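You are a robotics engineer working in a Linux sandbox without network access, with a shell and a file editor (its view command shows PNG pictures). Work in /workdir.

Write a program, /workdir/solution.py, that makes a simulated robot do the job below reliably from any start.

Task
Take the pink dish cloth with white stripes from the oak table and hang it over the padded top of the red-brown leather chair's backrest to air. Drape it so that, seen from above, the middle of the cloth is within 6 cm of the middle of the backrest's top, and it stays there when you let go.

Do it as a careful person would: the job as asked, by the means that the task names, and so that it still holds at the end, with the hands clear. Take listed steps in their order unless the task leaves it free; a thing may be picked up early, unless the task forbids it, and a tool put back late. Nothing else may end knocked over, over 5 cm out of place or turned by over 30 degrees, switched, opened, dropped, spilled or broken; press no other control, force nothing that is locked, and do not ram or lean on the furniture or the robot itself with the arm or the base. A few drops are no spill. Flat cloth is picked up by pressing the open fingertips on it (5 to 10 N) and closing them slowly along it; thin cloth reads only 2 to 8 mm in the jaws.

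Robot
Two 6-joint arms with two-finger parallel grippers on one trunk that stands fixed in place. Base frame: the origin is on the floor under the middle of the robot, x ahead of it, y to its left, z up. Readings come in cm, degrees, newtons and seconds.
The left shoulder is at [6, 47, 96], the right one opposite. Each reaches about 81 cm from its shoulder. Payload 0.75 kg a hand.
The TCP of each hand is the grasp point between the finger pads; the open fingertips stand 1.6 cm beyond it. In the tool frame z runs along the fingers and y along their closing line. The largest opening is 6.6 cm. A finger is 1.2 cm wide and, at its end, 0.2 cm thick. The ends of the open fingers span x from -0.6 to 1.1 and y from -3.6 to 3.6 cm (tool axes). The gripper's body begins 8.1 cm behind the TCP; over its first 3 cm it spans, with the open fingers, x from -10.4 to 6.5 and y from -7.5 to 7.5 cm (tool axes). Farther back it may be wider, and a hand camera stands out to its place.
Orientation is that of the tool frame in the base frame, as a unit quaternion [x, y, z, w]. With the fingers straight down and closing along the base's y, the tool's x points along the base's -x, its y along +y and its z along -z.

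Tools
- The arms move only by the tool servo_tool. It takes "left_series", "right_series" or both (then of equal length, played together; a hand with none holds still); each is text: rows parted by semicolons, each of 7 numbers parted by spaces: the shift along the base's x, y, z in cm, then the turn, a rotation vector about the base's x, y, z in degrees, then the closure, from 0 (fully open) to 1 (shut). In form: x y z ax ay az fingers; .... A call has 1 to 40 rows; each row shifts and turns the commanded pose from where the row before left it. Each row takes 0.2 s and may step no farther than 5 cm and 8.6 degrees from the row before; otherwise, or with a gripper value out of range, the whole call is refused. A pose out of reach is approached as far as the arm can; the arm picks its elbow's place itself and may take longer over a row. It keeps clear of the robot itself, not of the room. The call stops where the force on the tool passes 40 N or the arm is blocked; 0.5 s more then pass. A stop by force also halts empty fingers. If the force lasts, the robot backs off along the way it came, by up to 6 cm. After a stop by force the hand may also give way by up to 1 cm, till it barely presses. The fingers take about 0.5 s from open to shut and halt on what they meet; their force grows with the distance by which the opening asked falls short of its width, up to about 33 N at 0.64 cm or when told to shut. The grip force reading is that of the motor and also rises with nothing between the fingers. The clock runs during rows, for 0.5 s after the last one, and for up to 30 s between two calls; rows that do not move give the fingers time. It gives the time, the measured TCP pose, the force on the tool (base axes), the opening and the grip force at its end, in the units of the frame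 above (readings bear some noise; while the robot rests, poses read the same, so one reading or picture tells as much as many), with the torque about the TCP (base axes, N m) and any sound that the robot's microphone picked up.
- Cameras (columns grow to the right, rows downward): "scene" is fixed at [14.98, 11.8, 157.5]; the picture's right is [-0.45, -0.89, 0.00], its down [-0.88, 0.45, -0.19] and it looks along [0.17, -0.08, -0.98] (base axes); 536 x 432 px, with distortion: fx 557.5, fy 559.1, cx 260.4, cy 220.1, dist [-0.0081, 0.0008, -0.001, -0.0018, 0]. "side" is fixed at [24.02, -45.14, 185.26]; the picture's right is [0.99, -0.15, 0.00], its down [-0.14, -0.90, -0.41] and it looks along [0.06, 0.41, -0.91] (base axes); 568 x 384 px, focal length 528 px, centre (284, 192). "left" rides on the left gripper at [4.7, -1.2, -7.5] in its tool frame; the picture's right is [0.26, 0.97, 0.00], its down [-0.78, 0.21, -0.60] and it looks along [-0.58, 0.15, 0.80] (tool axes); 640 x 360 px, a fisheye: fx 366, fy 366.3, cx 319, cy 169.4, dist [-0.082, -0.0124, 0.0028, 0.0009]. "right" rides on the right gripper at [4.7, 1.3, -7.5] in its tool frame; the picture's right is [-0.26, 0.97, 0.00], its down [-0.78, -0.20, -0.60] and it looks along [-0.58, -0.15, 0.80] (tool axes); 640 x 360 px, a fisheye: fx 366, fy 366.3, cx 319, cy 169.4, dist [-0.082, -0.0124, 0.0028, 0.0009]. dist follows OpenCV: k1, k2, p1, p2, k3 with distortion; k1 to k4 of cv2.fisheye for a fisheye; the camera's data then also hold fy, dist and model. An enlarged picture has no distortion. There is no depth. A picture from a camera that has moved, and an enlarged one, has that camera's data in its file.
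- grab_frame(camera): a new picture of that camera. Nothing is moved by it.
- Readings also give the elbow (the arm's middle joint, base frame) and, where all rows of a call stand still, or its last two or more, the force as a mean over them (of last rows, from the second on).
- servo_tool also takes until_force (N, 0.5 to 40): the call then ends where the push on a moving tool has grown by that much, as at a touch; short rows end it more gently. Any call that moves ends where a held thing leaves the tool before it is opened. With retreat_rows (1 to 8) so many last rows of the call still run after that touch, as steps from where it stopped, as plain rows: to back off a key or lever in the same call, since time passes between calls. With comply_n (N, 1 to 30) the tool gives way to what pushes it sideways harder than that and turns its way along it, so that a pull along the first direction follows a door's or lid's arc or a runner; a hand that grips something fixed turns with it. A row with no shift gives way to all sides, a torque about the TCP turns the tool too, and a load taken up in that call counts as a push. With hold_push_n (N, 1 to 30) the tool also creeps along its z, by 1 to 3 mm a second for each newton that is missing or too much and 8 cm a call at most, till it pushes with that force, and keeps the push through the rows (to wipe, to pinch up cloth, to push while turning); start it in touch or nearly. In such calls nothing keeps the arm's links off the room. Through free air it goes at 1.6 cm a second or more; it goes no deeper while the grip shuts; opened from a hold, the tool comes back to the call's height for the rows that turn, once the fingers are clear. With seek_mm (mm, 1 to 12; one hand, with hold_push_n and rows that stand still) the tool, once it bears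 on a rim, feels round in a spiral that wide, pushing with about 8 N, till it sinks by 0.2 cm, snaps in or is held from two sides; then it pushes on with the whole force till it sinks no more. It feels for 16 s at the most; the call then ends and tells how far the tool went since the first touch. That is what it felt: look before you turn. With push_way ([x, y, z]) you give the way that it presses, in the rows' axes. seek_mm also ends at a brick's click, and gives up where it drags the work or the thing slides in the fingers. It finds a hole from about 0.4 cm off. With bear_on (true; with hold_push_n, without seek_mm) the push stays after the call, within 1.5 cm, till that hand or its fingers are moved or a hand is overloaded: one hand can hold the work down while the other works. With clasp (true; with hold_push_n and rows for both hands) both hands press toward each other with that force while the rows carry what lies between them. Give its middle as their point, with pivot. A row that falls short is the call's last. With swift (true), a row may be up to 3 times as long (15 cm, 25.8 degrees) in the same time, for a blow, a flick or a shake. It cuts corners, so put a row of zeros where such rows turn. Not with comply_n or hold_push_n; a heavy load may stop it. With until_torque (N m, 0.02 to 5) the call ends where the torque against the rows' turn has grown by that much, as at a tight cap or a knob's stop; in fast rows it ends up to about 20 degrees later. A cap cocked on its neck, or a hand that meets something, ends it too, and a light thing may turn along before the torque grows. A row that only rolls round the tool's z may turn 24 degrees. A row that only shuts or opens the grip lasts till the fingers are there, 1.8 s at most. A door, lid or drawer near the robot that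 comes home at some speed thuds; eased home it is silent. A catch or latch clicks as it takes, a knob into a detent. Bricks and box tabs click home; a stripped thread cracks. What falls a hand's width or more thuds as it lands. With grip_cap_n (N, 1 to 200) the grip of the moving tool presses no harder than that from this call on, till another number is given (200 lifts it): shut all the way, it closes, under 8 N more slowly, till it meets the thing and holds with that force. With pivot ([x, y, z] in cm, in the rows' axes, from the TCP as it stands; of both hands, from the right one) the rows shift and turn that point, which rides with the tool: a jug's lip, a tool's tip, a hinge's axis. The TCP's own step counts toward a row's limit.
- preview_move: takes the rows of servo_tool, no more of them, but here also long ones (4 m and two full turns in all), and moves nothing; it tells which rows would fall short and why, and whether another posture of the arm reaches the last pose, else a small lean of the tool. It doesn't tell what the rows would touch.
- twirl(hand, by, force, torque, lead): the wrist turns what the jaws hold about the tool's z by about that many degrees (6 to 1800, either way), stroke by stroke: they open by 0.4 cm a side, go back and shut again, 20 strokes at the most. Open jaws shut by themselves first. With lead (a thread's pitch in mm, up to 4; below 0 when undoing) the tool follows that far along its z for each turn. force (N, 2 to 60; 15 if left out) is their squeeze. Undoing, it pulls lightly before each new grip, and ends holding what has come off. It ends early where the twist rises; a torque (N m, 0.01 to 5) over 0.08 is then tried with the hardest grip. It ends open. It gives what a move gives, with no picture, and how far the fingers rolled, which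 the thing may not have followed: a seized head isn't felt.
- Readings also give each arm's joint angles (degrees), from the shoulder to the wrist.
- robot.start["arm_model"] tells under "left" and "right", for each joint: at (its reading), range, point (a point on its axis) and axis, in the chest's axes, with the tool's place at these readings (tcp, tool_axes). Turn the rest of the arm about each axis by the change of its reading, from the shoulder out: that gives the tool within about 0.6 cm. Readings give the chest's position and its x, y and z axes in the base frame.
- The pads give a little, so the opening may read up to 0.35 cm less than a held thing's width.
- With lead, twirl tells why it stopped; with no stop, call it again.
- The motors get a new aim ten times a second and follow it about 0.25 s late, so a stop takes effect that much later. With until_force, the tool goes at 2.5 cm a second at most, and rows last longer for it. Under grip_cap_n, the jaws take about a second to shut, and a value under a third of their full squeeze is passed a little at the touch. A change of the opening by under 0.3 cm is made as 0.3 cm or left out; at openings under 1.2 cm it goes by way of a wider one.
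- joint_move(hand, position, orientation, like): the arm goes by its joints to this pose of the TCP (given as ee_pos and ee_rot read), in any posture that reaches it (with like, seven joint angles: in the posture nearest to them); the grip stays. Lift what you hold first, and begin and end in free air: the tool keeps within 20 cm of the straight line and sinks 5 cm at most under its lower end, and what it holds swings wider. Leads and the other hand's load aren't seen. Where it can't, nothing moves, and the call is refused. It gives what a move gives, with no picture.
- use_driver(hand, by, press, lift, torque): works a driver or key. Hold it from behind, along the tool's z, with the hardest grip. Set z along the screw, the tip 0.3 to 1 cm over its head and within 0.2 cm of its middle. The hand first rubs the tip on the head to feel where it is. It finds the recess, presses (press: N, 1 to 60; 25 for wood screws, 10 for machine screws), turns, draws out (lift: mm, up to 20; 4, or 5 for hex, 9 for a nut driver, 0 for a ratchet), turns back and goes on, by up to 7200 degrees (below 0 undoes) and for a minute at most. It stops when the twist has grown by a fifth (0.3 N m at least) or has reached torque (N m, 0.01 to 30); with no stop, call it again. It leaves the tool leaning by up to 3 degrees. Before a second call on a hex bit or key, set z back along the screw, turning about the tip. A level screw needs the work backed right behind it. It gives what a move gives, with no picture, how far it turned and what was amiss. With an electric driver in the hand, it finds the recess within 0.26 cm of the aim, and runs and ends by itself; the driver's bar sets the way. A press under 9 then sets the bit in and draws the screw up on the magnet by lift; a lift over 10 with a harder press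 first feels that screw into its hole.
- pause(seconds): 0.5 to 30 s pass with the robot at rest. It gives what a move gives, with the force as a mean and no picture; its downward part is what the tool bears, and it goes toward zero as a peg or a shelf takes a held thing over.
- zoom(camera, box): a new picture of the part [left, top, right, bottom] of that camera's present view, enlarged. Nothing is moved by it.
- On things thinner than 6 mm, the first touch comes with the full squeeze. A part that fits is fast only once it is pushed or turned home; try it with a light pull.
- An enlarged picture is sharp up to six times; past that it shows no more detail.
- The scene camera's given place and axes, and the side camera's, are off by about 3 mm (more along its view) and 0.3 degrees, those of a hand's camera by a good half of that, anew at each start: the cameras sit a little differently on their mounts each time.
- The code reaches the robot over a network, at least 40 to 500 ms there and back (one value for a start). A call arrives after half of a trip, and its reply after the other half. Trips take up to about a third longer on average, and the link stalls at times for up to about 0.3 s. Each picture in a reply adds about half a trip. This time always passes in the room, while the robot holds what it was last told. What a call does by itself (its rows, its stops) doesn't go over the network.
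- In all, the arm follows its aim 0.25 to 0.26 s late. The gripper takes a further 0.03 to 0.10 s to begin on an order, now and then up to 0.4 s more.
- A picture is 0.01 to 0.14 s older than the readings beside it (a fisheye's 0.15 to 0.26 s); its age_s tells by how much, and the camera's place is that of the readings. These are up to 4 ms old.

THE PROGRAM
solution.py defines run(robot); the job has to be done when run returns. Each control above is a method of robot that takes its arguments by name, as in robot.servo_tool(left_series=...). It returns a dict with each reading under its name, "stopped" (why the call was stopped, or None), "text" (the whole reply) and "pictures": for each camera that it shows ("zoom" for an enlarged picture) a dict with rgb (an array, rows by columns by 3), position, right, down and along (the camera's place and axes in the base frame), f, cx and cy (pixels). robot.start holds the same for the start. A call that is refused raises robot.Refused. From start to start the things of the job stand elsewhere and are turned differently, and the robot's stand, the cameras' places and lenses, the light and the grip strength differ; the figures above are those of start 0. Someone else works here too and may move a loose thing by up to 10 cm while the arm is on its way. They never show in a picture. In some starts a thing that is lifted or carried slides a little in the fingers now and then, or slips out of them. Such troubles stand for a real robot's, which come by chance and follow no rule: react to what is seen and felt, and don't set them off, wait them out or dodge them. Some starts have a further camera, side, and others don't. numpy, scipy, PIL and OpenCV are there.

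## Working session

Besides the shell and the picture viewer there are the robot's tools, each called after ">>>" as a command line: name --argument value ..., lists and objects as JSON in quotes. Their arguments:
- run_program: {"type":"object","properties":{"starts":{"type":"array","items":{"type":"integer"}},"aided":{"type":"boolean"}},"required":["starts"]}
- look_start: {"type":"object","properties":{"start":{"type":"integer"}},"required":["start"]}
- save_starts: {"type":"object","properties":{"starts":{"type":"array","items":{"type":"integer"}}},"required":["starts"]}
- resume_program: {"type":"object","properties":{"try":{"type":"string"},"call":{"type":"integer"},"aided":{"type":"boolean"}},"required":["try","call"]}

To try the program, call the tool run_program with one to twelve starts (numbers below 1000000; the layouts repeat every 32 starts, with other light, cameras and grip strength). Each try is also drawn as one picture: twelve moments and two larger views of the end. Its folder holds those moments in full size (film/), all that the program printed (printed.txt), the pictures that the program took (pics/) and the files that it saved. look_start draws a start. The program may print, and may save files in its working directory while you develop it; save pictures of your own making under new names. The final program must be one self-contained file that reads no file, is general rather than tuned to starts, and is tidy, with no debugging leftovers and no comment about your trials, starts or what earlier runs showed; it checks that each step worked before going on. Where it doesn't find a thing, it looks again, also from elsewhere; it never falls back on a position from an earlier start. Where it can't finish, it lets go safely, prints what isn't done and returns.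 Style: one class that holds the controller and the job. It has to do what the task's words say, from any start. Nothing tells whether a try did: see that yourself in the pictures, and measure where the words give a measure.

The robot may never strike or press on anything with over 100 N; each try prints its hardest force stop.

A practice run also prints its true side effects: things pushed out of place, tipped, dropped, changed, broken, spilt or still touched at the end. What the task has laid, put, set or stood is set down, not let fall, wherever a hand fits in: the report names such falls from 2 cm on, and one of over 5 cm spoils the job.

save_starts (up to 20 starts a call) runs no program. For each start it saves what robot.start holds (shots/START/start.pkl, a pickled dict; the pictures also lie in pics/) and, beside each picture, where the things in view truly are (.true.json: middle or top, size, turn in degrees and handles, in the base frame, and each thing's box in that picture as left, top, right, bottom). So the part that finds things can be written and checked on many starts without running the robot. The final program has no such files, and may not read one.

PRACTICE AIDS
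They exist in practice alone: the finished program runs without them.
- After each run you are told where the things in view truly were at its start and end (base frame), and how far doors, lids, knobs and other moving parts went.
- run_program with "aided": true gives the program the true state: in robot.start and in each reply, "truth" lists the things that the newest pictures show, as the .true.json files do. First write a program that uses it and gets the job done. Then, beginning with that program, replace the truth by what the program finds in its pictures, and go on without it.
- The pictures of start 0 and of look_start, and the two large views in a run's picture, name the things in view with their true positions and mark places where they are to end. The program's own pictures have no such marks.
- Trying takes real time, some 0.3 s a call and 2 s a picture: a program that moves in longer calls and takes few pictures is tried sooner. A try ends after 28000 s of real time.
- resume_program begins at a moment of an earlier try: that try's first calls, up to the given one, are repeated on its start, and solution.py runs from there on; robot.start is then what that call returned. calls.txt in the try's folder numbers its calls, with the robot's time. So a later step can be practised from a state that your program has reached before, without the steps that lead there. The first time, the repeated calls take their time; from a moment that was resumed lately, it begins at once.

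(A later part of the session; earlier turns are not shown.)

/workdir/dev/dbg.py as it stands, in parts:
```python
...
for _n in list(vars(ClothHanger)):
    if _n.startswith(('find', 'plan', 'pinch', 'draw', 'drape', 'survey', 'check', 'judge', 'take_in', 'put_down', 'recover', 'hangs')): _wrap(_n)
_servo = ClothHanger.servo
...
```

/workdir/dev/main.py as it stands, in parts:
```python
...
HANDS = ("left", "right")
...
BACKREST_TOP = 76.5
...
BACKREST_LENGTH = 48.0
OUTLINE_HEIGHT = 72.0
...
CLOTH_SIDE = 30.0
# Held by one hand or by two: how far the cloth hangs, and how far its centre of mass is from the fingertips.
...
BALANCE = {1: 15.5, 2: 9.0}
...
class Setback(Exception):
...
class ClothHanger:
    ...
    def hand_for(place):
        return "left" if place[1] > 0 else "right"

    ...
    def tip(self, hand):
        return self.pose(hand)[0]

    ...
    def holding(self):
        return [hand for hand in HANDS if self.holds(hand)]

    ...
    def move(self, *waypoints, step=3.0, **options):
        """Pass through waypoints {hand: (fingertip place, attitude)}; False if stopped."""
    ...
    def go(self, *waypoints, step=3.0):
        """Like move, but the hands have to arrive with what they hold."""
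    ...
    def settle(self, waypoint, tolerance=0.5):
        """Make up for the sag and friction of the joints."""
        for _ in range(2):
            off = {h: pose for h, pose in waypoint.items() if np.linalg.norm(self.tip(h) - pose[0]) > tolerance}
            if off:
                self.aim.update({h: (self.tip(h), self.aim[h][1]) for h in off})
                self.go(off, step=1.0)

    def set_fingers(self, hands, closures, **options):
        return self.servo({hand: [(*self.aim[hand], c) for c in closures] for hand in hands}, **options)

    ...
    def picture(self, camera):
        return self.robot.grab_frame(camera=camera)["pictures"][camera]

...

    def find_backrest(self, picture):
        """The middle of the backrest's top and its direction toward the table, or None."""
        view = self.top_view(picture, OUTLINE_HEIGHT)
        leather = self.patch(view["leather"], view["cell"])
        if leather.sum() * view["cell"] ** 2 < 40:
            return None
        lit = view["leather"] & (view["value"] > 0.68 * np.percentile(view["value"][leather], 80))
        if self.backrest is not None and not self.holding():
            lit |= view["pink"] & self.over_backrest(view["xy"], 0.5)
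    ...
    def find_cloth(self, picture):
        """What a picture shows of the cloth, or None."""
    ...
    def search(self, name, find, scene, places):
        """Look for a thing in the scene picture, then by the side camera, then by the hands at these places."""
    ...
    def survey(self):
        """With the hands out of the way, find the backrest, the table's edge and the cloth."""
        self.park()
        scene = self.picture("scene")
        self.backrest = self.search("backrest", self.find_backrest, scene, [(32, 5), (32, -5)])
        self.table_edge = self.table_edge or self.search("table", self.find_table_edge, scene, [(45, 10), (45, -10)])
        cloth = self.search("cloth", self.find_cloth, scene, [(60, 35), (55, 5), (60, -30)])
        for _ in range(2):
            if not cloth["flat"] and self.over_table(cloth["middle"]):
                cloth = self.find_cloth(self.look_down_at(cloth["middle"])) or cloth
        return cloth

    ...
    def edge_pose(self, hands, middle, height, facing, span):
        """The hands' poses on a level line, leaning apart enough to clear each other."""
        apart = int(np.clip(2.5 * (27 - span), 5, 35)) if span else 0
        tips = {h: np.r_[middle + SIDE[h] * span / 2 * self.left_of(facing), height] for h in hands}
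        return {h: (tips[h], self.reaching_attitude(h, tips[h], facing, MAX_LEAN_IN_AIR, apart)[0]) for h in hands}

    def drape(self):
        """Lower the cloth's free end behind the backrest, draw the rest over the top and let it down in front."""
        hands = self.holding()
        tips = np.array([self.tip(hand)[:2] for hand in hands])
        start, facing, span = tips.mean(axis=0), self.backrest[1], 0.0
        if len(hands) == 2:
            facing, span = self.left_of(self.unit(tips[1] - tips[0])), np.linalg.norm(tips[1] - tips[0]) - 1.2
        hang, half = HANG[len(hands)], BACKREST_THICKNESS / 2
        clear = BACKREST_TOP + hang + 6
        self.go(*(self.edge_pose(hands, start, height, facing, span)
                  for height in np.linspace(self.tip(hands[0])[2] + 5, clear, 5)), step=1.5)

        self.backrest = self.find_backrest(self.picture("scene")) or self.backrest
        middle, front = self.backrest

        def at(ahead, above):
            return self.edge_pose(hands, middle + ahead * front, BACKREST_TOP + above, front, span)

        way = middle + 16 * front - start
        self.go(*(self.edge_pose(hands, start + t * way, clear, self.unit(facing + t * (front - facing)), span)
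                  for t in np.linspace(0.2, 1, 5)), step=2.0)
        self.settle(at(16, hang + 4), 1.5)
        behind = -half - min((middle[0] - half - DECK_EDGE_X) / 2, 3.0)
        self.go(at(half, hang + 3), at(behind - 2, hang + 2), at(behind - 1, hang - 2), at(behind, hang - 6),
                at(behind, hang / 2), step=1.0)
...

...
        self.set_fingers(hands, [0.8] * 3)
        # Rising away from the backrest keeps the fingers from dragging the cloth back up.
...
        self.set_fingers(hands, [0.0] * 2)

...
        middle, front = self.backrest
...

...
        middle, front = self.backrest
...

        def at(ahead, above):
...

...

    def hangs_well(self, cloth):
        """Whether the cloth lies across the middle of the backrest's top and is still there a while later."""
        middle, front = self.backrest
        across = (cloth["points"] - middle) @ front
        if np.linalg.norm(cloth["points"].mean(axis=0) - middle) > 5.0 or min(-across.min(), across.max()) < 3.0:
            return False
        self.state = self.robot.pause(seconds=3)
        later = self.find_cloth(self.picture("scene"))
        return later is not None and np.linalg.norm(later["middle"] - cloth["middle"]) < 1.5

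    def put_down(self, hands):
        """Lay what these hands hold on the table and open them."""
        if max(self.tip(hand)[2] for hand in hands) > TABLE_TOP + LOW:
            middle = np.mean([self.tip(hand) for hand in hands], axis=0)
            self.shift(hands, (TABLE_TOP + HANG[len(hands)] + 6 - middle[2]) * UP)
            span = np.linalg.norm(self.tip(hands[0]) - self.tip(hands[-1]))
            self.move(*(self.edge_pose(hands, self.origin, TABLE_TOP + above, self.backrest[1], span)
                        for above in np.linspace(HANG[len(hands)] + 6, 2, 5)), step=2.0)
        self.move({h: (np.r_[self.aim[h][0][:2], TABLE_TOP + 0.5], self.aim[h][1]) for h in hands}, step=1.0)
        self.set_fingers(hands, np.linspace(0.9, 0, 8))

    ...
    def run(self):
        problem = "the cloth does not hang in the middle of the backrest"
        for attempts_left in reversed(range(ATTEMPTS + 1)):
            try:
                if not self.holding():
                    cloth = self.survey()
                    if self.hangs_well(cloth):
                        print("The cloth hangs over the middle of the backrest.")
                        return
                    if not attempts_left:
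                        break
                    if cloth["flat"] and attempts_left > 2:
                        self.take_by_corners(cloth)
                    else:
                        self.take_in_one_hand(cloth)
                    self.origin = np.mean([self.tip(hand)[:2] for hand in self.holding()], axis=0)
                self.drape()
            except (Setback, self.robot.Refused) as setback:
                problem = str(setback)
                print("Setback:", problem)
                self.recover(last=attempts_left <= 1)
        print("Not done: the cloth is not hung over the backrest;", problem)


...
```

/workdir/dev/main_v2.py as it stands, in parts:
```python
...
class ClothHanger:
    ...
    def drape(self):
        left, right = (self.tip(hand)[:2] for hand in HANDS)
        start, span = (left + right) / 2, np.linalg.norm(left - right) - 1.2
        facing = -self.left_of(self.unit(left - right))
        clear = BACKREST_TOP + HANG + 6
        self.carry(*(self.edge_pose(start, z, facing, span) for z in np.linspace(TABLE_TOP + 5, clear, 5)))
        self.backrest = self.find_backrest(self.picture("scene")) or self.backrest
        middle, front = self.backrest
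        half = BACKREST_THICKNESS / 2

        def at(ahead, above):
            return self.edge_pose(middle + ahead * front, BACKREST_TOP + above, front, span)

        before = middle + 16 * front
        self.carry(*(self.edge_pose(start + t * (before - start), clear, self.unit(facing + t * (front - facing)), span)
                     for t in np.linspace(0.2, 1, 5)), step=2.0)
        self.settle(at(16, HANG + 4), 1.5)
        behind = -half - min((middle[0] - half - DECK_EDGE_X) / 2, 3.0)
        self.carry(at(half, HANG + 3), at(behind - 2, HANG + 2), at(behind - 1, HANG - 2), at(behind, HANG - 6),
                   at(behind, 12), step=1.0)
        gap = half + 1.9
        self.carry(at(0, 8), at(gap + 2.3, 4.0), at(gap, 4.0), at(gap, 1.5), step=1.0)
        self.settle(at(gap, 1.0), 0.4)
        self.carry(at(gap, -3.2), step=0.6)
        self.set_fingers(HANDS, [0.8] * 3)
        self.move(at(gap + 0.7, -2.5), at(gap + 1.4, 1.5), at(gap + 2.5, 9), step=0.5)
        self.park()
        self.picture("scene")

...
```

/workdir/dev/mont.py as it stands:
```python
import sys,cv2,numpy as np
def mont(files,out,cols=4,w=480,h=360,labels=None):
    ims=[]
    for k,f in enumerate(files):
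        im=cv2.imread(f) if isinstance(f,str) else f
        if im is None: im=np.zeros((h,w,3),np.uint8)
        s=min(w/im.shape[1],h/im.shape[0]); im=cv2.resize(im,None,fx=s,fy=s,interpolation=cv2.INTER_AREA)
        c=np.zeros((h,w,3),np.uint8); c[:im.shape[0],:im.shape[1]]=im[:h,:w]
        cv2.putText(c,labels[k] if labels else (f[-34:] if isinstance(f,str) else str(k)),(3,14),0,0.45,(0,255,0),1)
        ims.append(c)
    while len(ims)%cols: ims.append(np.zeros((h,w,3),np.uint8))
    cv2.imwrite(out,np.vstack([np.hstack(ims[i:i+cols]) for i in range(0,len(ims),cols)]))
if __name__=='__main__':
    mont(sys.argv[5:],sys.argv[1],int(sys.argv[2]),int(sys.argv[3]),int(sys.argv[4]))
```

View /workdir/dev/m.png

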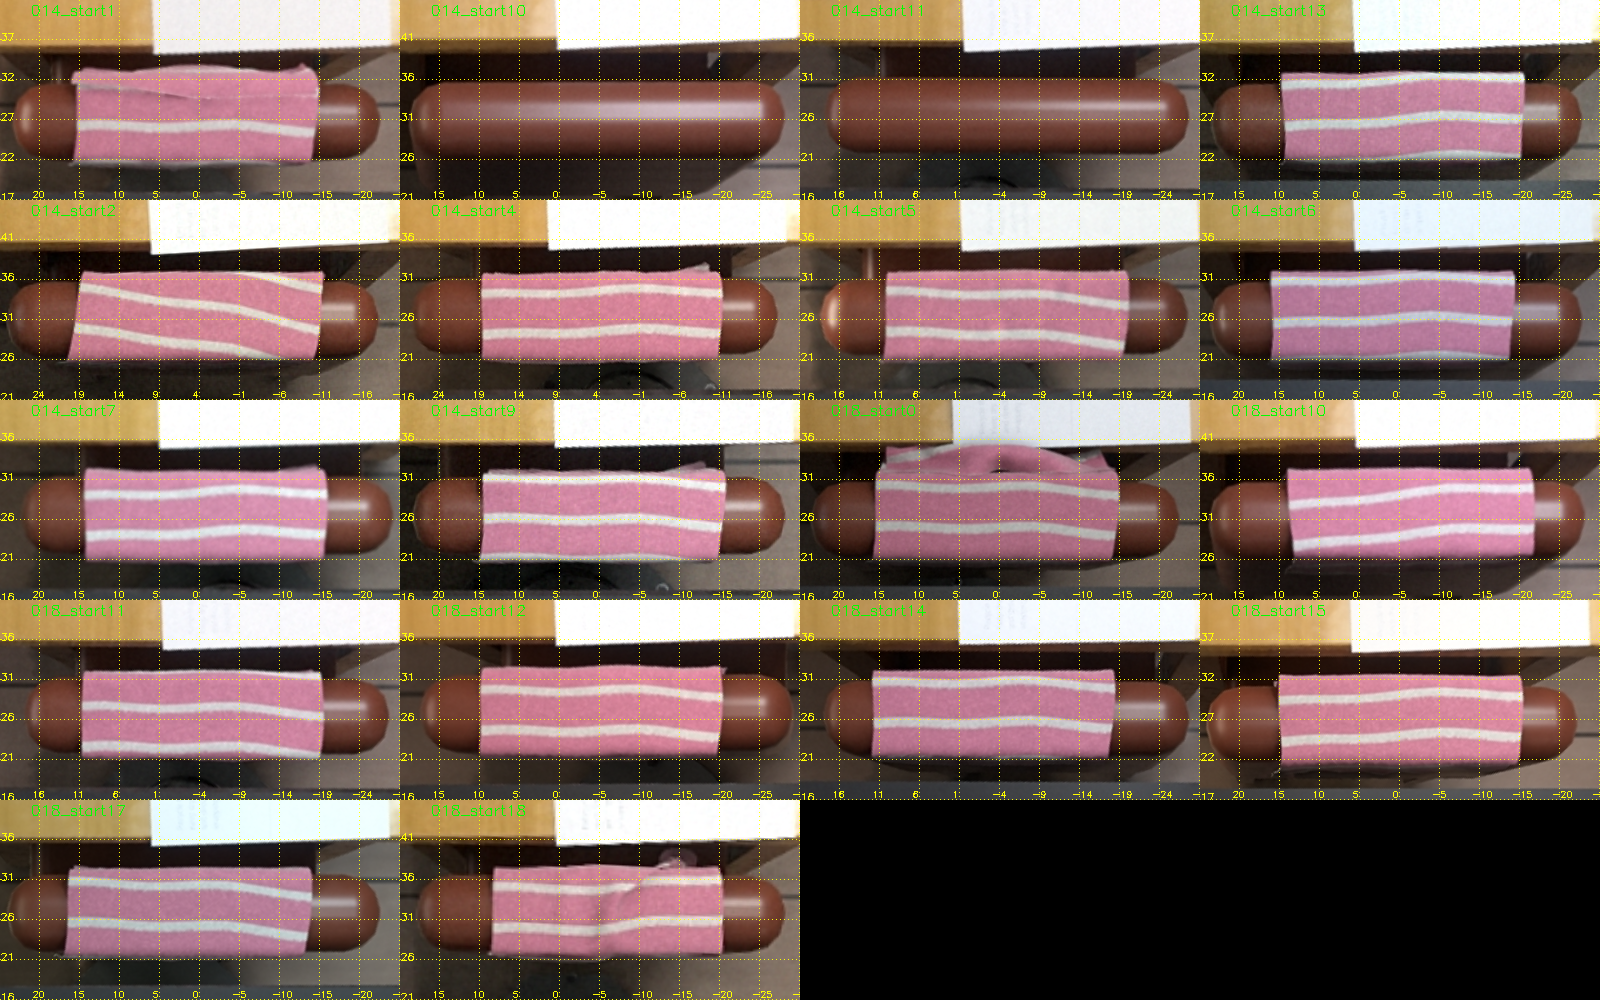

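```bash
cd /workdir && python3 - <<'E'
s=open('dev/main.py').read()
old=s[s.index("        gap = half + 1.9\n"):s.index("    def hangs_well")]
new='''        self.go(at(0, hang / 3), at(BALANCE[len(hands)], 4.0), at(GAP, 4.0), at(GAP, 1.5), step=1.0)
        self.settle(at(GAP, 1.0), 0.4)
        self.dip(hands, at)

    def dip(self, hands, at):
        """Lower the fingers between backrest and table, let go there and come up again."""
        self.move(at(GAP, -3.2), step=0.6)
        self.set_fingers(hands, [0.8] * 3)
        # Rising away from the backrest keeps the fingers from dragging the cloth back up.
        self.go(at(GAP + 0.7, -2.5), at(GAP + 1.4, 1.5), at(GAP + 2.5, 7), step=0.5)
        self.set_fingers(hands, [0.0] * 2)

    def bulge(self, cloth):
        """The points of a draped cloth that stand out toward the table instead of hanging down."""
        middle, front = self.backrest
        return cloth["points"][(cloth["points"] - middle) @ front > GAP]

    def tuck(self, bulge):
        """Push a fold that rests on the table's edge down into the gap."""
        middle, front = self.backrest
        spot = bulge.mean(axis=0) - (bulge.mean(axis=0) - middle) @ front * front
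        hands = [self.hand_for(spot)]

        def at(ahead, above):
            return self.edge_pose(hands, spot + ahead * front, BACKREST_TOP + above, front, 0)

        self.set_fingers(hands, [1.0] * 2)
        self.go(at(GAP, 18), at(GAP, 5))
        self.settle(at(GAP, 4.0), 0.4)
        self.dip(hands, at)

'''
s=s.replace(old,new).replace("OUTLINE_HEIGHT = 72.0\n","OUTLINE_HEIGHT = 72.0\nGAP = 6.9  # from the backrest's middle to where fingers fit between it and the table\n")
open('dev/main.py','w').write(s)
E
cat > dev/e11.py <<'E'
def _run(self):
    self.backrest = (np.array([26.25,-0.4]), np.array([1.0,0]))
    for i in range(2):
        b=self.backrest
        cloth=self.survey(); self.backrest=b
        print('bulge', len(self.bulge(cloth))/16)
        if len(self.bulge(cloth))<3: break
        self.tuck(self.bulge(cloth))
    cloth=self.survey(); self.backrest=b
    print('bulge', len(self.bulge(cloth))/16)
ClothHanger.run=_run
_sf=ClothHanger.set_fingers
def _sf2(self,h,c,**o):
    if c[0]==0.8: self.picture('scene')
    return _sf(self,h,c,**o)
ClothHanger.set_fingers=_sf2
E
cat dev/main.py dev/dbg.py dev/e11.py > solution.py; tail -3 runs/014_start1/calls.txt
```

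```text
53 115.5 s servo_tool
54 119.0 s servo_tool
55 119.2 s grab_frame
```

>>> resume_program --try "018_start0" --call 69 --aided true

```text
start 0: the program ran to its end; ended at 206 s after 15 calls; force stops 0; side effects: none; picture: runs/019_start0/film.png
truly, at the start (base frame, cm): dish cloth middle [56.9, 26.9, 76.1], its own corners [[72.8, 42.4, 76.1], [42.5, 42.7, 76.1], [41.7, 12.3, 76.1], [71.9, 12.1, 76.1]], 100% lying open; leather chair middle [41.7, 0.0, 38.2], turned 90.0 degrees; paper sheet middle [44.3, -9.1, 76.0], its own corners [[36.0, -24.3, 76.0], [54.0, -23.5, 76.0], [52.7, 6.1, 76.0], [34.7, 5.4, 76.0]], 100% lying open; glue pack middle [56.4, -24.0, 81.7], turned -65.0 degrees; plastic tub middle [57.9, -29.0, 79.8], turned -90.0 degrees; masking tape roll middle [58.7, -30.8, 79.4], turned -90.0 degrees
truly, at the end (base frame, cm): dish cloth middle [27.8, 0.7, 72.9], its own corners [[21.2, 17.0, 70.0], [32.5, 15.5, 63.6], [33.9, -14.3, 64.6], [21.0, -13.4, 69.4]], 42% lying open; leather chair middle [41.8, 0.0, 38.2], turned 90.0 degrees; glue pack middle [56.4, -24.0, 81.7], turned -65.0 degrees; masking tape roll middle [58.7, -30.8, 79.4], turned -90.0 degrees; plastic tub middle [57.9, -29.0, 79.8], turned -90.0 degrees
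truly, parts that move: rear wheels turns from 0 (shut) to 360 (open) degrees: -0 at the start, -0 to -0 on the way, -0 at the end; yellow toy truck tipper bed turns from 0 (shut) to 55 (open) degrees: -0 at the start, -0 to -0 on the way, -0 at the end; front wheels turns from 0 (shut) to 360 (open) degrees: -0 at the start, -0 to -0 on the way, -0 at the end
bulge 48.8125
bulge 0.0
bulge 0.0
```

```bash
cd /workdir && grep find_backrest runs/014_start1/log.txt; sed -i 's/@ front > GAP\]/@ front > GAP - 0.5]/' dev/main.py; python3 - <<'E'
import re
L=[l for l in open('/workdir/runs/014_start1/log.txt') if 'find_backrest' in l]
v=eval(L[1].split('=')[1])
s=open('/workdir/dev/e11.py').read()
s=re.sub(r"self.backrest = \(np.*",f"self.backrest = (np.array({v[0]}), np.array({v[1]}))",s,1)
open('/workdir/dev/e11.py','w').write(s)
E
cat dev/main.py dev/dbg.py dev/e11.py > solution.py; head -3 dev/e11.py
```

```text
   find_backrest = [[27.0, 0.25], [1.0, 0.0]]
   find_backrest = [[27.0, 0.25], [1.0, 0.0]]
def _run(self):
    self.backrest = (np.array([27.0, 0.25]), np.array([1.0, 0.0]))
    for i in range(2):<stdin>:5: DeprecationWarning: 'count' is passed as positional argument
```

>>> resume_program --try "014_start1" --call 54 --aided true

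```text
start 1: the program ran to its end; ended at 171 s after 23 calls; force stops 0; side effects: none; picture: runs/020_start1/film.png
truly, at the start (base frame, cm): dish cloth middle [56.9, 26.9, 76.1], its own corners [[72.8, 42.4, 76.1], [42.5, 42.7, 76.1], [41.7, 12.3, 76.1], [71.9, 12.0, 76.1]], 100% lying open; leather chair middle [41.7, 0.0, 38.2], turned 90.0 degrees; paper sheet middle [44.3, -9.1, 76.0], its own corners [[36.0, -24.3, 76.0], [54.0, -23.5, 76.0], [52.7, 6.1, 76.0], [34.7, 5.3, 76.0]], 100% lying open; glue pack middle [56.4, -24.0, 81.7], turned -65.0 degrees; plastic tub middle [57.9, -29.0, 79.8], turned -90.0 degrees; masking tape roll middle [58.7, -30.8, 79.4], turned -90.0 degrees; small speaker middle [72.0, -35.8, 81.5], turned -90.0 degrees; silver tinsel bag middle [79.4, -26.4, 81.7]
truly, at the end (base frame, cm): dish cloth middle [28.1, 0.5, 72.7], its own corners [[21.0, 16.8, 71.0], [32.5, 15.2, 62.7], [34.0, -14.7, 63.7], [20.6, -13.5, 70.2]], 42% lying open; leather chair middle [41.8, 0.0, 38.2], turned 90.0 degrees; glue pack middle [56.4, -24.0, 81.7], turned -65.0 degrees; masking tape roll middle [58.7, -30.8, 79.4], turned -90.0 degrees; plastic tub middle [57.9, -29.0, 79.8], turned -90.0 degrees; paper sheet middle [44.9, -8.7, 76.0], its own corners [[36.0, -23.6, 76.0], [54.0, -23.5, 76.0], [53.9, 6.1, 76.5], [35.9, 6.1, 76.0]], 100% lying open
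bulge 9.0
bulge 7.25
bulge 0.0
```

```bash
cd /workdir && grep -v "^   find\|^   surv" runs/020_start1/log.txt | cut -c1-170; python3 dev/mont.py dev/m.png 3 536 432 $(ls runs/020_start1/pics/*scene.png | tail -6)
```

```text
>> survey []
     t120 n2 l aim[ 28.  42. 100.] tip[ 28.   42.1 100. ] [-30.0, 0.0, 0.0] r0.1 z99.99 F[13. -1.  4.] g6.60 r aim[ 28. -42. 100.] tip[ 27.9 -42.1 100. ] [30.0, 0.0, 0.0]
     pic scene [28.0, 0.5, 75.1] [[21.0, 16.9, 70.6], [31.1, 15.7, 77.8], [29.6, -14.6, 76.9], [21.3, -13.5, 69.7]]
bulge 9.0
     t123 n2 r aim[ 28. -42. 100.] tip[ 27.9 -42.2 100. ] [29.0, 0.0, -0.0] r-0.1 z99.99 F[10.  4.  2.] g0.00  
     t127 n20 r aim[33.9 -0.1 81.5] tip[33.7 -0.6 81.5] [89.0, -0.0, 0.0] r0.0 z81.52 F[4. 6. 6.] g0.00  
     t129 n2 r aim[33.9 -0.1 80.5] tip[33.7 -0.5 80. ] [89.0, 0.0, 0.0] r0.3 z79.98 F[-12. -22.   2.] g0.00  
     t130 n1 r aim[33.9 -0.1 80.5] tip[33.9  0.1 80.5] [89.0, 0.0, -0.0] r-0.1 z80.46 F[-13. -25.   0.] g0.00  
     t133 n13 r aim[33.9 -0.1 73.3] tip[34.1  0.4 73.9] [89.0, -0.0, -0.0] r-0.2 z73.89 F[6. 7. 5.] g0.00  
     pic scene [28.0, 0.5, 75.1] [[21.0, 16.9, 70.6], [31.1, 15.7, 77.8], [29.6, -14.6, 76.9], [21.3, -13.5, 69.7]]
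     t135 n3 r aim[33.9 -0.1 73.3] tip[34.   0.4 73.8] [89.0, -0.0, -0.0] r-0.1 z73.81 F[-1. -1.  4.] g1.30  
     t140 n23 r aim[36.4 -0.1 83.5] tip[35.9 -0.2 81. ] [89.0, 2.0, 2.0] r1.5 z81.03 F[-5. -5. -9.] g1.30  
     t142 n2 r aim[36.4 -0.1 83.5] tip[36.  -0.2 81.3] [89.0, 2.0, 1.0] r1.4 z81.25 F[-2. -3. -8.] g6.58  
>> survey []
     t146 n19 l aim[ 28.  42. 100.] tip[ 27.7  42.2 100. ] [-30.0, 0.0, 0.0] r0.2 z99.99 F[ 3. -1. -0.] g6.60 r aim[ 28. -42. 100.] tip[ 28.4 -41.  100.4] [30.0, -0.0, -0
     pic scene [28.0, 0.5, 75.0] [[20.9, 16.9, 70.7], [31.3, 15.7, 77.7], [29.7, -14.6, 76.9], [21.2, -13.5, 69.8]]
bulge 7.25
     t148 n2 r aim[ 28. -42. 100.] tip[ 28.2 -41.2 100.4] [29.0, 0.0, -0.0] r-0.1 z100.37 F[10.  2.  3.] g0.00  
     t153 n20 r aim[33.9 -0.6 81.5] tip[34.1 -0.1 82.1] [89.0, 0.0, -0.0] r-0.0 z82.07 F[4. 6. 6.] g0.00  
     t154 n2 r aim[33.9 -0.6 80.5] tip[33.9 -0.5 80.4] [89.0, 0.0, -0.0] r-0.0 z80.41 F[4. 7. 5.] g0.00  
     t157 n13 r aim[33.9 -0.6 73.3] tip[33.9 -0.6 73.3] [89.0, 0.0, 0.0] r0.0 z73.34 F[4. 6. 4.] g0.00  
     pic scene [28.0, 0.5, 75.0] [[20.9, 16.9, 70.7], [31.3, 15.7, 77.7], [29.7, -14.6, 76.9], [21.2, -13.5, 69.8]]
     t159 n3 r aim[33.9 -0.6 73.3] tip[34.  -0.6 73.1] [89.0, -0.0, -0.0] r-0.3 z73.13 F[5. 5. 7.] g1.14  
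     t165 n23 r aim[36.4 -0.6 83.5] tip[35.7 -1.1 80.5] [89.0, 2.0, 1.0] r1.4 z80.51 F[-4. -4. -8.] g1.30  
     t166 n2 r aim[36.4 -0.6 83.5] tip[35.8 -1.  80.7] [89.0, 2.0, 1.0] r1.3 z80.74 F[ 2.  3. -7.] g6.56  
>> survey []
     t171 n19 l aim[ 28.  42. 100.] tip[ 27.7  42.3 100. ] [-30.0, 0.0, 0.0] r0.2 z100.03 F[-2.  1. -2.] g6.60 r aim[ 28. -42. 100.] tip[ 28.3 -41.4  99.8] [30.0, -0.0, -
     pic scene [28.1, 0.5, 72.7] [[21.0, 16.8, 71.0], [32.5, 15.2, 62.7], [34.0, -14.7, 63.7], [20.6, -13.5, 70.2]]
bulge 0.0
```

View /workdir/dev/m.png

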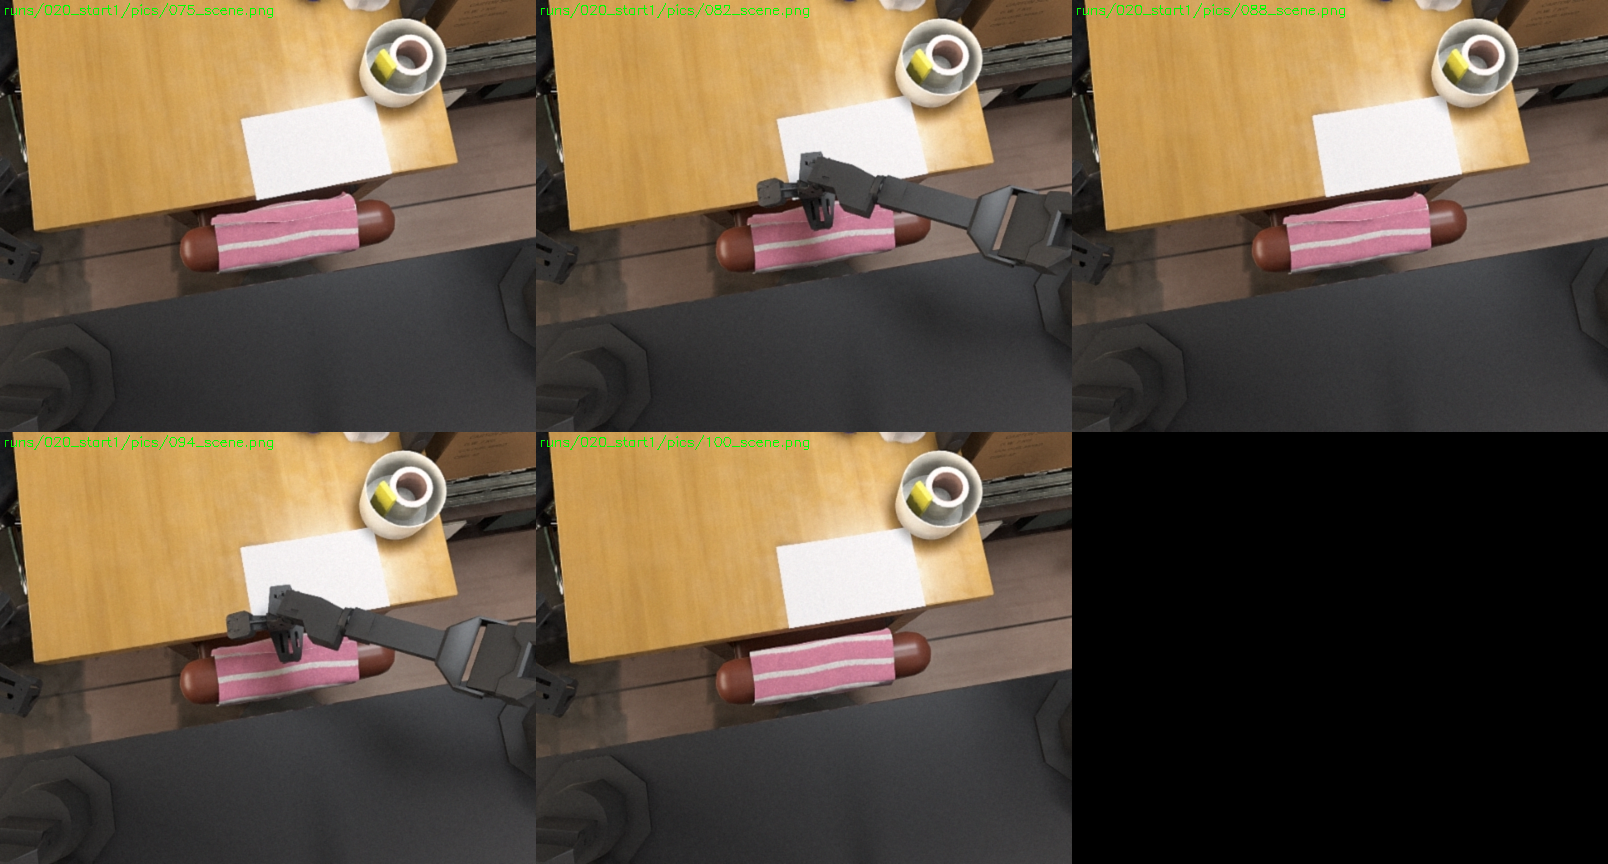

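```bash
cd /workdir && python3 - <<'E'
s=open('dev/main.py').read()
s=s.replace("""        self.go(at(GAP, 18), at(GAP, 5))
        self.settle(at(GAP, 4.0), 0.4)
""","""        self.go(at(GAP - 1.5, 18), at(GAP - 1.5, 5))
        self.settle(at(GAP - 1.5, 3.5), 0.4)
""")
old=s[s.index("    def hangs_well"):s.index("    def put_down")]
new='''    def lies_across(self, cloth):
        """Whether the cloth lies right across the middle of the backrest's top."""
        middle, front = self.backrest
        across = (cloth["points"] - middle) @ front
        return np.linalg.norm(cloth["points"].mean(axis=0) - middle) < 5.0 and min(-across.min(), across.max()) > 3.0

    def finish(self, cloth):
        """Tidy a draped cloth; whether it then lies across the backrest and stays there."""
        for _ in range(2):
            if self.lies_across(cloth) and len(self.bulge(cloth)) > 0.015 * len(cloth["points"]):
                self.tuck(self.bulge(cloth))
                cloth = self.survey()
        if not self.lies_across(cloth):
            return False
        self.state = self.robot.pause(seconds=3)
        later = self.find_cloth(self.picture("scene"))
        return later is not None and np.linalg.norm(later["middle"] - cloth["middle"]) < 1.5

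'''
s=s.replace(old,new)
s=s.replace("""                    if self.hangs_well(cloth):
                        print("The cloth hangs over the middle of the backrest.")
                        return
""","""                    if self.lies_across(cloth):
                        if self.finish(cloth):
                            print("The cloth hangs over the middle of the backrest.")
                            return
                        continue
""")
s=s.replace("""        self.backrest = self.search("backrest", self.find_backrest, scene, [(32, 5), (32, -5)])
""","""        backrest = self.search("backrest", self.find_backrest, scene, [(32, 5), (32, -5)])
        if self.backrest is None or np.linalg.norm(backrest[0] - self.backrest[0]) > 1.5:
            self.backrest = backrest  # else the earlier look at the bare backrest is the sharper one
""")
open('dev/main.py','w').write(s)
d=open('dev/dbg.py').read()
d=d.replace("'hangs')","'tuck', 'finish')")
open('dev/dbg.py','w').write(d)
E
cat > dev/f1.py <<'E'
# fault: hand(s) open after the lift
FAULT = {'hands': ['right'], 'done': False}
_fb = ClothHanger.find_backrest
def _fb2(self, pic):
    if len(self.holding()) == 2 and not FAULT['done']:
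        FAULT['done'] = True
        self.set_fingers(FAULT['hands'], [0.5]*4); self.set_fingers(FAULT['hands'], [1.0]*3)
        raise Setback('injected slip')
    return _fb(self, pic)
ClothHanger.find_backrest = _fb2
_init = ClothHanger.__init__
def _init2(self, robot):
    _init(self, robot)
    if robot.start['time'] > 1:
        self.closure = {h: 1.0 if robot.start[h + '_finger_gap'] < 1.2 else 0.0 for h in HANDS}
        self.backrest = (np.array(BR), np.array([1.0, 0.0])); self.table_edge = (0.0, BR[0] + 9.5)
        self.origin = np.mean([self.tip(h)[:2] for h in HANDS], axis=0)
ClothHanger.__init__ = _init2
E
grep -n "find_backrest" runs/018_start11/log.txt; grep -B2 -A3 ">> drape" runs/018_start11/log.txt | cut -c1-100; sed -n 24,34p runs/018_start11/calls.txt
```

```text
4:   find_backrest = [[26.37, -4.75], [1.0, -0.01]]
51:   find_backrest = [[26.39, -4.87], [1.0, -0.01]]
65:   find_backrest = [[26.74, -4.75], [1.0, -0.01]]
     t54 n14 l aim[47.2 33.4 74.7] tip[47.3 33.1 76.2] [-90.0, -1.0, -4.0] r-3.8 z76.15 F[ 1. -1. 13
     t56 n3 l aim[47.2 33.4 74.7] tip[47.3 33.1 76.2] [-90.0, -1.0, -4.0] r-3.8 z76.15 F[ 1. -0. 13.
>> drape []
     t61 n25 l aim[ 47.3  32.5 106.5] tip[ 47.4  32.3 106.1] [-91.0, -11.0, -3.0] r-2.8 z106.09 F[ -
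     pic scene
   find_backrest = [[26.39, -4.87], [1.0, -0.01]]
24 49.7 s servo_tool
25 49.8 s grab_frame
26 54.5 s servo_tool
27 55.7 s servo_tool
28 61.3 s servo_tool
29 61.4 s grab_frame
30 65.2 s servo_tool
31 66.5 s servo_tool
32 75.1 s servo_tool
33 76.3 s servo_tool
34 81.7 s servo_tool
```

```bash
cd /workdir && (cat dev/main.py dev/dbg.py dev/f1.py; echo "BR=[26.37,-4.75]") > solution.py
```

```text
(no output)
```

>>> resume_program --try "018_start11" --call 27 --aided true

```text
start 11: the program ran to its end; ended at 201 s after 87 calls; force stops 0; side effects: dish cloth on the floor; picture: runs/021_start11/film.png
truly, at the start (base frame, cm): dish cloth middle [56.9, 21.9, 76.1], its own corners [[72.8, 37.4, 76.1], [42.5, 37.7, 76.1], [41.7, 7.3, 76.1], [71.9, 7.1, 76.1]], 100% lying open; leather chair middle [41.7, -5.0, 38.2], turned 90.0 degrees; glue pack middle [56.4, -29.0, 81.7], turned -65.0 degrees; plastic tub middle [57.9, -34.0, 79.8], turned -90.0 degrees; masking tape roll middle [58.7, -35.8, 79.4], turned -90.0 degrees; paper sheet middle [44.3, -14.1, 76.0], its own corners [[36.0, -29.3, 76.0], [54.0, -28.5, 76.0], [52.7, 1.1, 76.0], [34.7, 0.4, 76.0]], 100% lying open; small speaker middle [72.0, -40.8, 81.5], turned -90.0 degrees; yellow toy truck tipper bed middle [72.6, 0.9, 80.6], turned to -0.0 degrees (shut 0.0, open 55.0); silver tinsel bag middle [79.4, -31.4, 81.7]; rear wheels middle [72.3, 3.0, 77.7], turned to -0.0 degrees (shut 0.0, open 360.0); toy truck middle [72.9, -1.0, 80.4], turned -82.0 degrees; cleaner bottle middle [81.1, -20.1, 84.0], turned -80.0 degrees; front wheels middle [73.5, -5.5, 77.7], turned to -0.0 degrees (shut 0.0, open 360.0)
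truly, at the end (base frame, cm): dish cloth middle [19.9, -6.9, 5.9], its own corners [[18.8, 4.1, 4.7], [27.0, -13.3, 1.0], [24.6, 4.9, 3.3], [16.5, -8.4, 4.7]], 22% lying open; leather chair middle [41.8, -5.0, 38.2], turned 90.0 degrees; glue pack middle [56.4, -29.0, 81.7], turned -65.0 degrees; masking tape roll middle [58.7, -35.8, 79.4], turned -90.0 degrees; plastic tub middle [57.9, -34.0, 79.8], turned -90.0 degrees; paper sheet middle [44.8, -13.8, 76.0], its own corners [[36.0, -28.8, 76.0], [54.0, -28.5, 76.0], [53.5, 1.1, 76.5], [35.6, 0.9, 76.1]], 100% lying open
truly, parts that move: yellow toy truck tipper bed turns from 0 (shut) to 55 (open) degrees: -0 at the start, -0 to -0 on the way, -0 at the end; rear wheels turns from 0 (shut) to 360 (open) degrees: -0 at the start, -0 to -0 on the way, -0 at the end; front wheels turns from 0 (shut) to 360 (open) degrees: -0 at the start, -0 to -0 on the way, -0 at the end
Setback: injected slip
Setback: the cloth is nowhere to be seen
Setback: the cloth is nowhere to be seen
Setback: the cloth is nowhere to be seen
Setback: the cloth is nowhere to be seen
Setback: the cloth is nowhere to be seen
Not done: the cloth is not hung over the backrest; the cloth is nowhere to be seen
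```

```bash
cd /workdir && head -32 runs/021_start11/log.txt | cut -c1-200
```

```text
>> drape []
     t61 n24 l aim[ 47.3  32.5 106.5] tip[ 47.3  32.6 104.4] [-91.0, -10.0, -3.0] r-2.9 z104.41 F[ -7.   2. -10.] g0.19 r aim[ 46.6  10.2 106.5] tip[ 46.5  10.2 101. ] [70.0, -51.0, 2.0] r1.4 z101.00 
     pic scene [47.2, 23.1, 92.7] [[46.6, 37.9, 80.0], [46.1, 35.6, 101.9], [44.1, 8.5, 99.1], [48.2, 11.6, 76.3]]
     t63 n4 r aim[ 46.6  10.2 106.5] tip[ 46.6  10.1 101.5] [69.0, -52.0, 3.0] r1.7 z101.51 F[-2. -1. -9.] g3.32  
     t64 n3 r aim[ 46.6  10.2 106.5] tip[ 46.7  10.2 101.7] [70.0, -52.0, 2.0] r1.4 z101.68 F[15. 18.  1.] g0.00  
Setback: injected slip
>> recover []
     t66 n6 r aim[ 46.6  10.2 114.5] tip[ 46.5   9.9 110.4] [71.0, -54.0, 1.0] r0.5 z110.44 F[-11. -11.  -4.] g0.00  
     t71 n21 r aim[ 28. -42. 100.] tip[ 27.9 -42.2  96.6] [30.0, 1.0, 1.0] r0.7 z96.58 F[13.  5.  0.] g0.00  
     t72 n2 r aim[ 28. -42. 100.] tip[ 27.7 -42.4  96.6] [30.0, 2.0, 1.0] r0.6 z96.58 F[9. 3. 0.] g6.58  
>> drape []
     t75 n11 l aim[ 47.4  32.6 118.5] tip[ 48.1  32.5 116.4] [-68.0, -19.0, -3.0] r-2.4 z116.42 F[26. -6. 18.] g0.19  
     pic scene [49.2, 30.6, 100.7] [[48.4, 34.5, 91.5], [46.5, 34.3, 113.2], [54.0, 26.5, 93.5], [43.5, 29.6, 82.9]]
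   find_backrest = [[26.37, -4.75], [1.0, -0.01]]
     t80 n20 l aim[ 42.4  -4.9 118.5] tip[ 42.5  -4.7 117. ] [-73.0, -55.0, -1.0] r-0.8 z117.01 F[-18.  20. -15.] g0.19  
     t89 n40 l aim[ 19.7  -4.7 102.8] tip[ 19.8  -4.7 102.3] [-90.0, -9.0, -1.0] r-0.8 z102.32 F[ 2. -4.  7.] g0.19  
     t91 n9 l aim[19.7 -4.7 94.5] tip[19.6 -4.5 93.8] [-90.0, 0.0, -1.0] r-1.0 z93.82 F[-0.  2.  4.] g0.19  
     t100 n39 l aim[33.3 -4.8 78. ] tip[33.1 -4.6 77.5] [-90.0, -2.0, -1.0] r-0.9 z77.47 F[ 4. -7.  6.] g0.19  
     t102 n8 l aim[33.3 -4.8 73.3] tip[34.  -4.3 73.2] [-89.0, -2.0, -0.0] r-0.1 z73.23 F[-6. 19. 11.] g0.19  
     t103 n3 l aim[33.3 -4.8 73.3] tip[34.3 -4.3 73.3] [-89.0, -2.0, -0.0] r-0.0 z73.30 F[-7. 24. 12.] g0.94  
     t108 n23 l aim[35.8 -4.8 83.5] tip[35.1 -3.9 79.6] [-90.0, -5.0, -2.0] r-2.3 z79.62 F[ 3. -6. -8.] g1.29  
     t110 n2 l aim[35.8 -4.8 83.5] tip[35.2 -4.  79.9] [-90.0, -5.0, -2.0] r-2.1 z79.88 F[ 15. -24.  -6.] g6.60  
>> survey []
     t114 n20 l aim[ 28.  42. 100.] tip[28.1 41.7 99.1] [-30.0, 1.0, -1.0] r-0.8 z99.10 F[13. -4.  3.] g6.60 r aim[ 28. -42. 100.] tip[ 27.6 -42.5  96.4] [30.0, 2.0, 1.0] r0.7 z96.37 F[-2. -2. -8.] g6
     pic scene [19.9, -6.9, 5.9] [[18.8, 4.1, 4.7], [27.0, -13.3, 1.0], [24.6, 4.9, 3.3], [16.5, -8.4, 4.7]]
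   find_backrest = [[26.39, -4.75], [1.0, -0.01]]
   find_cloth = None
     t116 n4 l aim[ 35.6  40.4 108. ] tip[ 35.   40.5 107.2] [-26.0, 1.0, -1.0] r-0.9 z107.23 F[-13.   3. -10.] g6.60  
     pic left [19.9, -6.9, 5.9] [[18.8, 4.1, 4.7], [27.0, -13.3, 1.0], [24.6, 4.9, 3.3], [16.5, -8.4, 4.7]]
     t118 n5 l aim[ 28.  42. 100.] tip[27.9 42.1 99.5] [-30.0, 2.0, -1.0] r-1.0 z99.49 F[13. -3.  6.] g6.60  
   find_cloth = None
     t120 n8 l aim[ 36.   21.3 108. ] tip[ 35.7  21.7 107.2] [-54.0, 1.0, -1.0] r-0.7 z107.17 F[-13.  13. -11.] g6.60  
```

View /workdir/runs/021_start11/film.png

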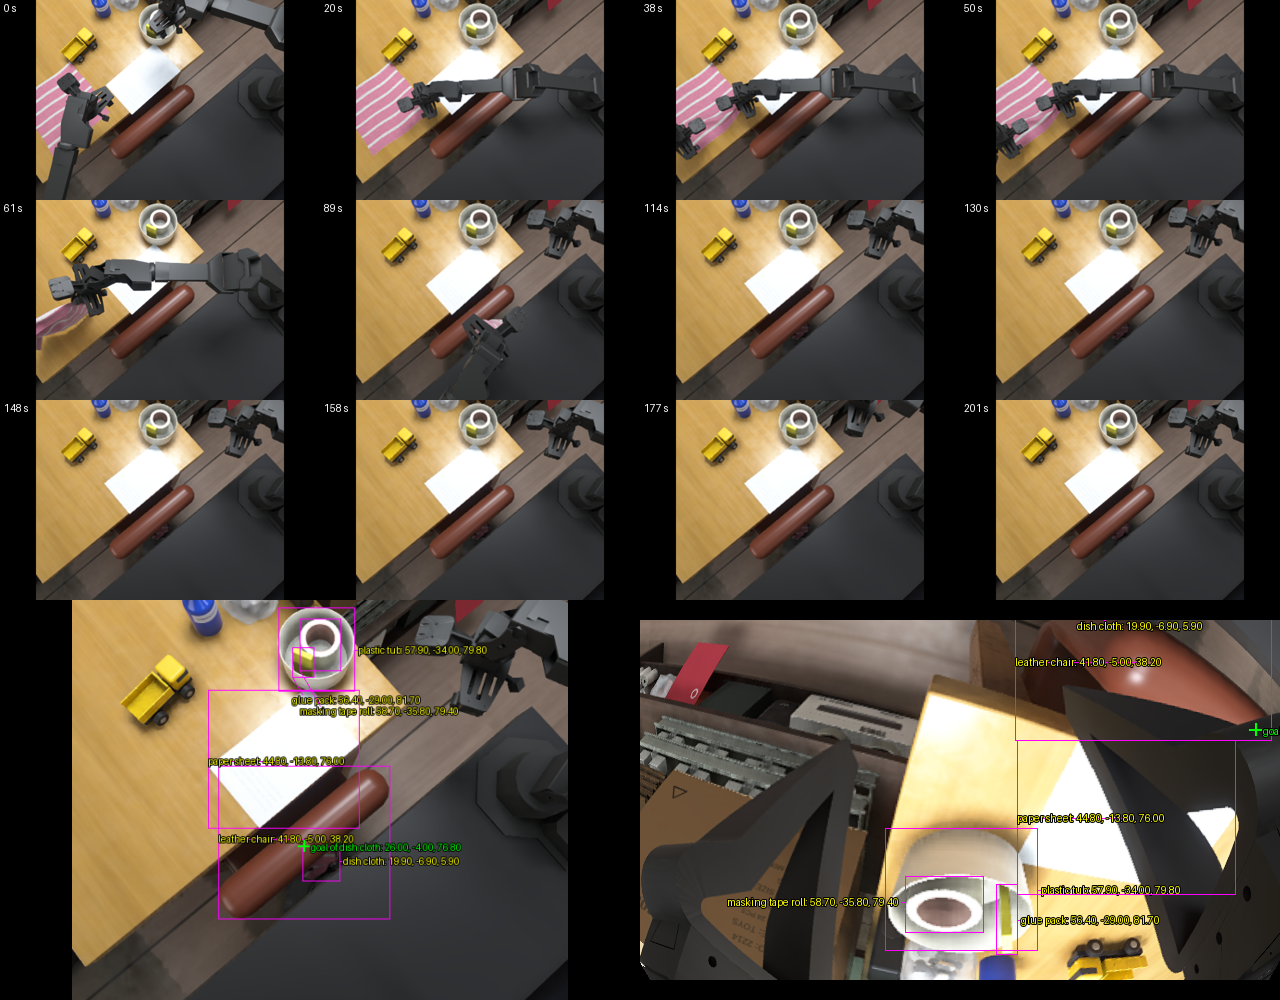

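```bash
cd /workdir; sed -n 26,44p runs/021_start11/calls.txt; cat > dev/e12.py <<'E'
def _run(self):
    hands=self.holding(); middle,front=self.backrest; hang=36; half=5
    def at(ahead, above): return self.edge_pose(hands, middle + ahead * front, BACKREST_TOP + above, front, 0)
    for w in WAY:
        self.go(at(*w),step=1.0); self.picture('scene'); self.picture('side')
ClothHanger.run=_run
E
(cat dev/main.py dev/dbg.py dev/f1.py dev/e12.py; echo "BR=[26.37,-4.75]; WAY=[(-6.7,18),(0,12),(8,8),(15.5,4),(6.9,4),(6.9,-3)]") > solution.py; ls runs/021_start11/pics | head
```

```text
26 54.5 s servo_tool
27 55.7 s servo_tool
28 61.1 s servo_tool
29 61.2 s grab_frame
30 63.0 s servo_tool
31 64.4 s servo_tool
32 66.0 s servo_tool
33 70.9 s servo_tool
34 72.3 s servo_tool
35 75.1 s servo_tool
36 75.3 s grab_frame
37 80.0 s servo_tool
38 88.6 s servo_tool
39 91.0 s servo_tool
40 99.5 s servo_tool
41 101.7 s servo_tool
42 103.1 s servo_tool
43 108.3 s servo_tool
44 109.8 s servo_tool
040_scene.json
040_scene.png
048_scene.json
048_scene.png
062_scene.json
062_scene.png
064_left.json
064_left.png
067_left.json
067_left.png
```

>>> resume_program --try "021_start11" --call 38 --aided true

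```text
start 11: the program ran to its end; ended at 105 s after 18 calls; force stops 0; side effects: table sheet is still touched; dish cloth is still touched; picture: runs/022_start11/film.png
truly, at the start (base frame, cm): dish cloth middle [56.9, 21.9, 76.1], its own corners [[72.8, 37.4, 76.1], [42.5, 37.7, 76.1], [41.7, 7.3, 76.1], [71.9, 7.1, 76.1]], 100% lying open; leather chair middle [41.7, -5.0, 38.2], turned 90.0 degrees; glue pack middle [56.4, -29.0, 81.7], turned -65.0 degrees; plastic tub middle [57.9, -34.0, 79.8], turned -90.0 degrees; masking tape roll middle [58.7, -35.8, 79.4], turned -90.0 degrees; paper sheet middle [44.3, -14.1, 76.0], its own corners [[36.0, -29.3, 76.0], [54.0, -28.5, 76.0], [52.7, 1.1, 76.0], [34.7, 0.4, 76.0]], 100% lying open; small speaker middle [72.0, -40.8, 81.5], turned -90.0 degrees; yellow toy truck tipper bed middle [72.6, 0.9, 80.6], turned to -0.0 degrees (shut 0.0, open 55.0); silver tinsel bag middle [79.4, -31.4, 81.7]; rear wheels middle [72.3, 3.0, 77.7], turned to -0.0 degrees (shut 0.0, open 360.0); toy truck middle [72.9, -1.0, 80.4], turned -82.0 degrees; cleaner bottle middle [81.1, -20.1, 84.0], turned -80.0 degrees; front wheels middle [73.5, -5.5, 77.7], turned to -0.0 degrees (shut 0.0, open 360.0)
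truly, at the end (base frame, cm): dish cloth middle [25.1, -5.7, 74.6], its own corners [[19.5, 2.1, 72.1], [32.0, -2.0, 73.1], [20.9, -0.1, 72.5], [18.5, -8.9, 62.2]], 21% lying open; leather chair middle [41.7, -5.0, 38.2], turned 90.0 degrees; paper sheet middle [44.4, -14.1, 76.1], its own corners [[36.0, -29.3, 76.0], [54.0, -28.5, 76.0], [52.8, 1.1, 76.3], [34.9, 0.4, 75.8]], 100% lying open; glue pack middle [56.4, -29.0, 81.7], turned -65.0 degrees; masking tape roll middle [58.7, -35.8, 79.4], turned -90.0 degrees; plastic tub middle [57.9, -34.0, 79.8], turned -90.0 degrees; rear wheels middle [72.3, 3.0, 77.7], turned to -0.0 degrees (shut 0.0, open 360.0); yellow toy truck tipper bed middle [72.6, 0.9, 80.6], turned to -0.0 degrees (shut 0.0, open 55.0); toy truck middle [72.9, -1.0, 80.4], turned -82.0 degrees; front wheels middle [73.5, -5.5, 77.7], turned to -0.0 degrees (shut 0.0, open 360.0)
truly, parts that move: yellow toy truck tipper bed turns from 0 (shut) to 55 (open) degrees: -0 at the start, -0 to -0 on the way, -0 at the end; rear wheels turns from 0 (shut) to 360 (open) degrees: -0 at the start, -0 to -0 on the way, -0 at the end; front wheels turns from 0 (shut) to 360 (open) degrees: -0 at the start, -0 to -0 on the way, -0 at the end
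```

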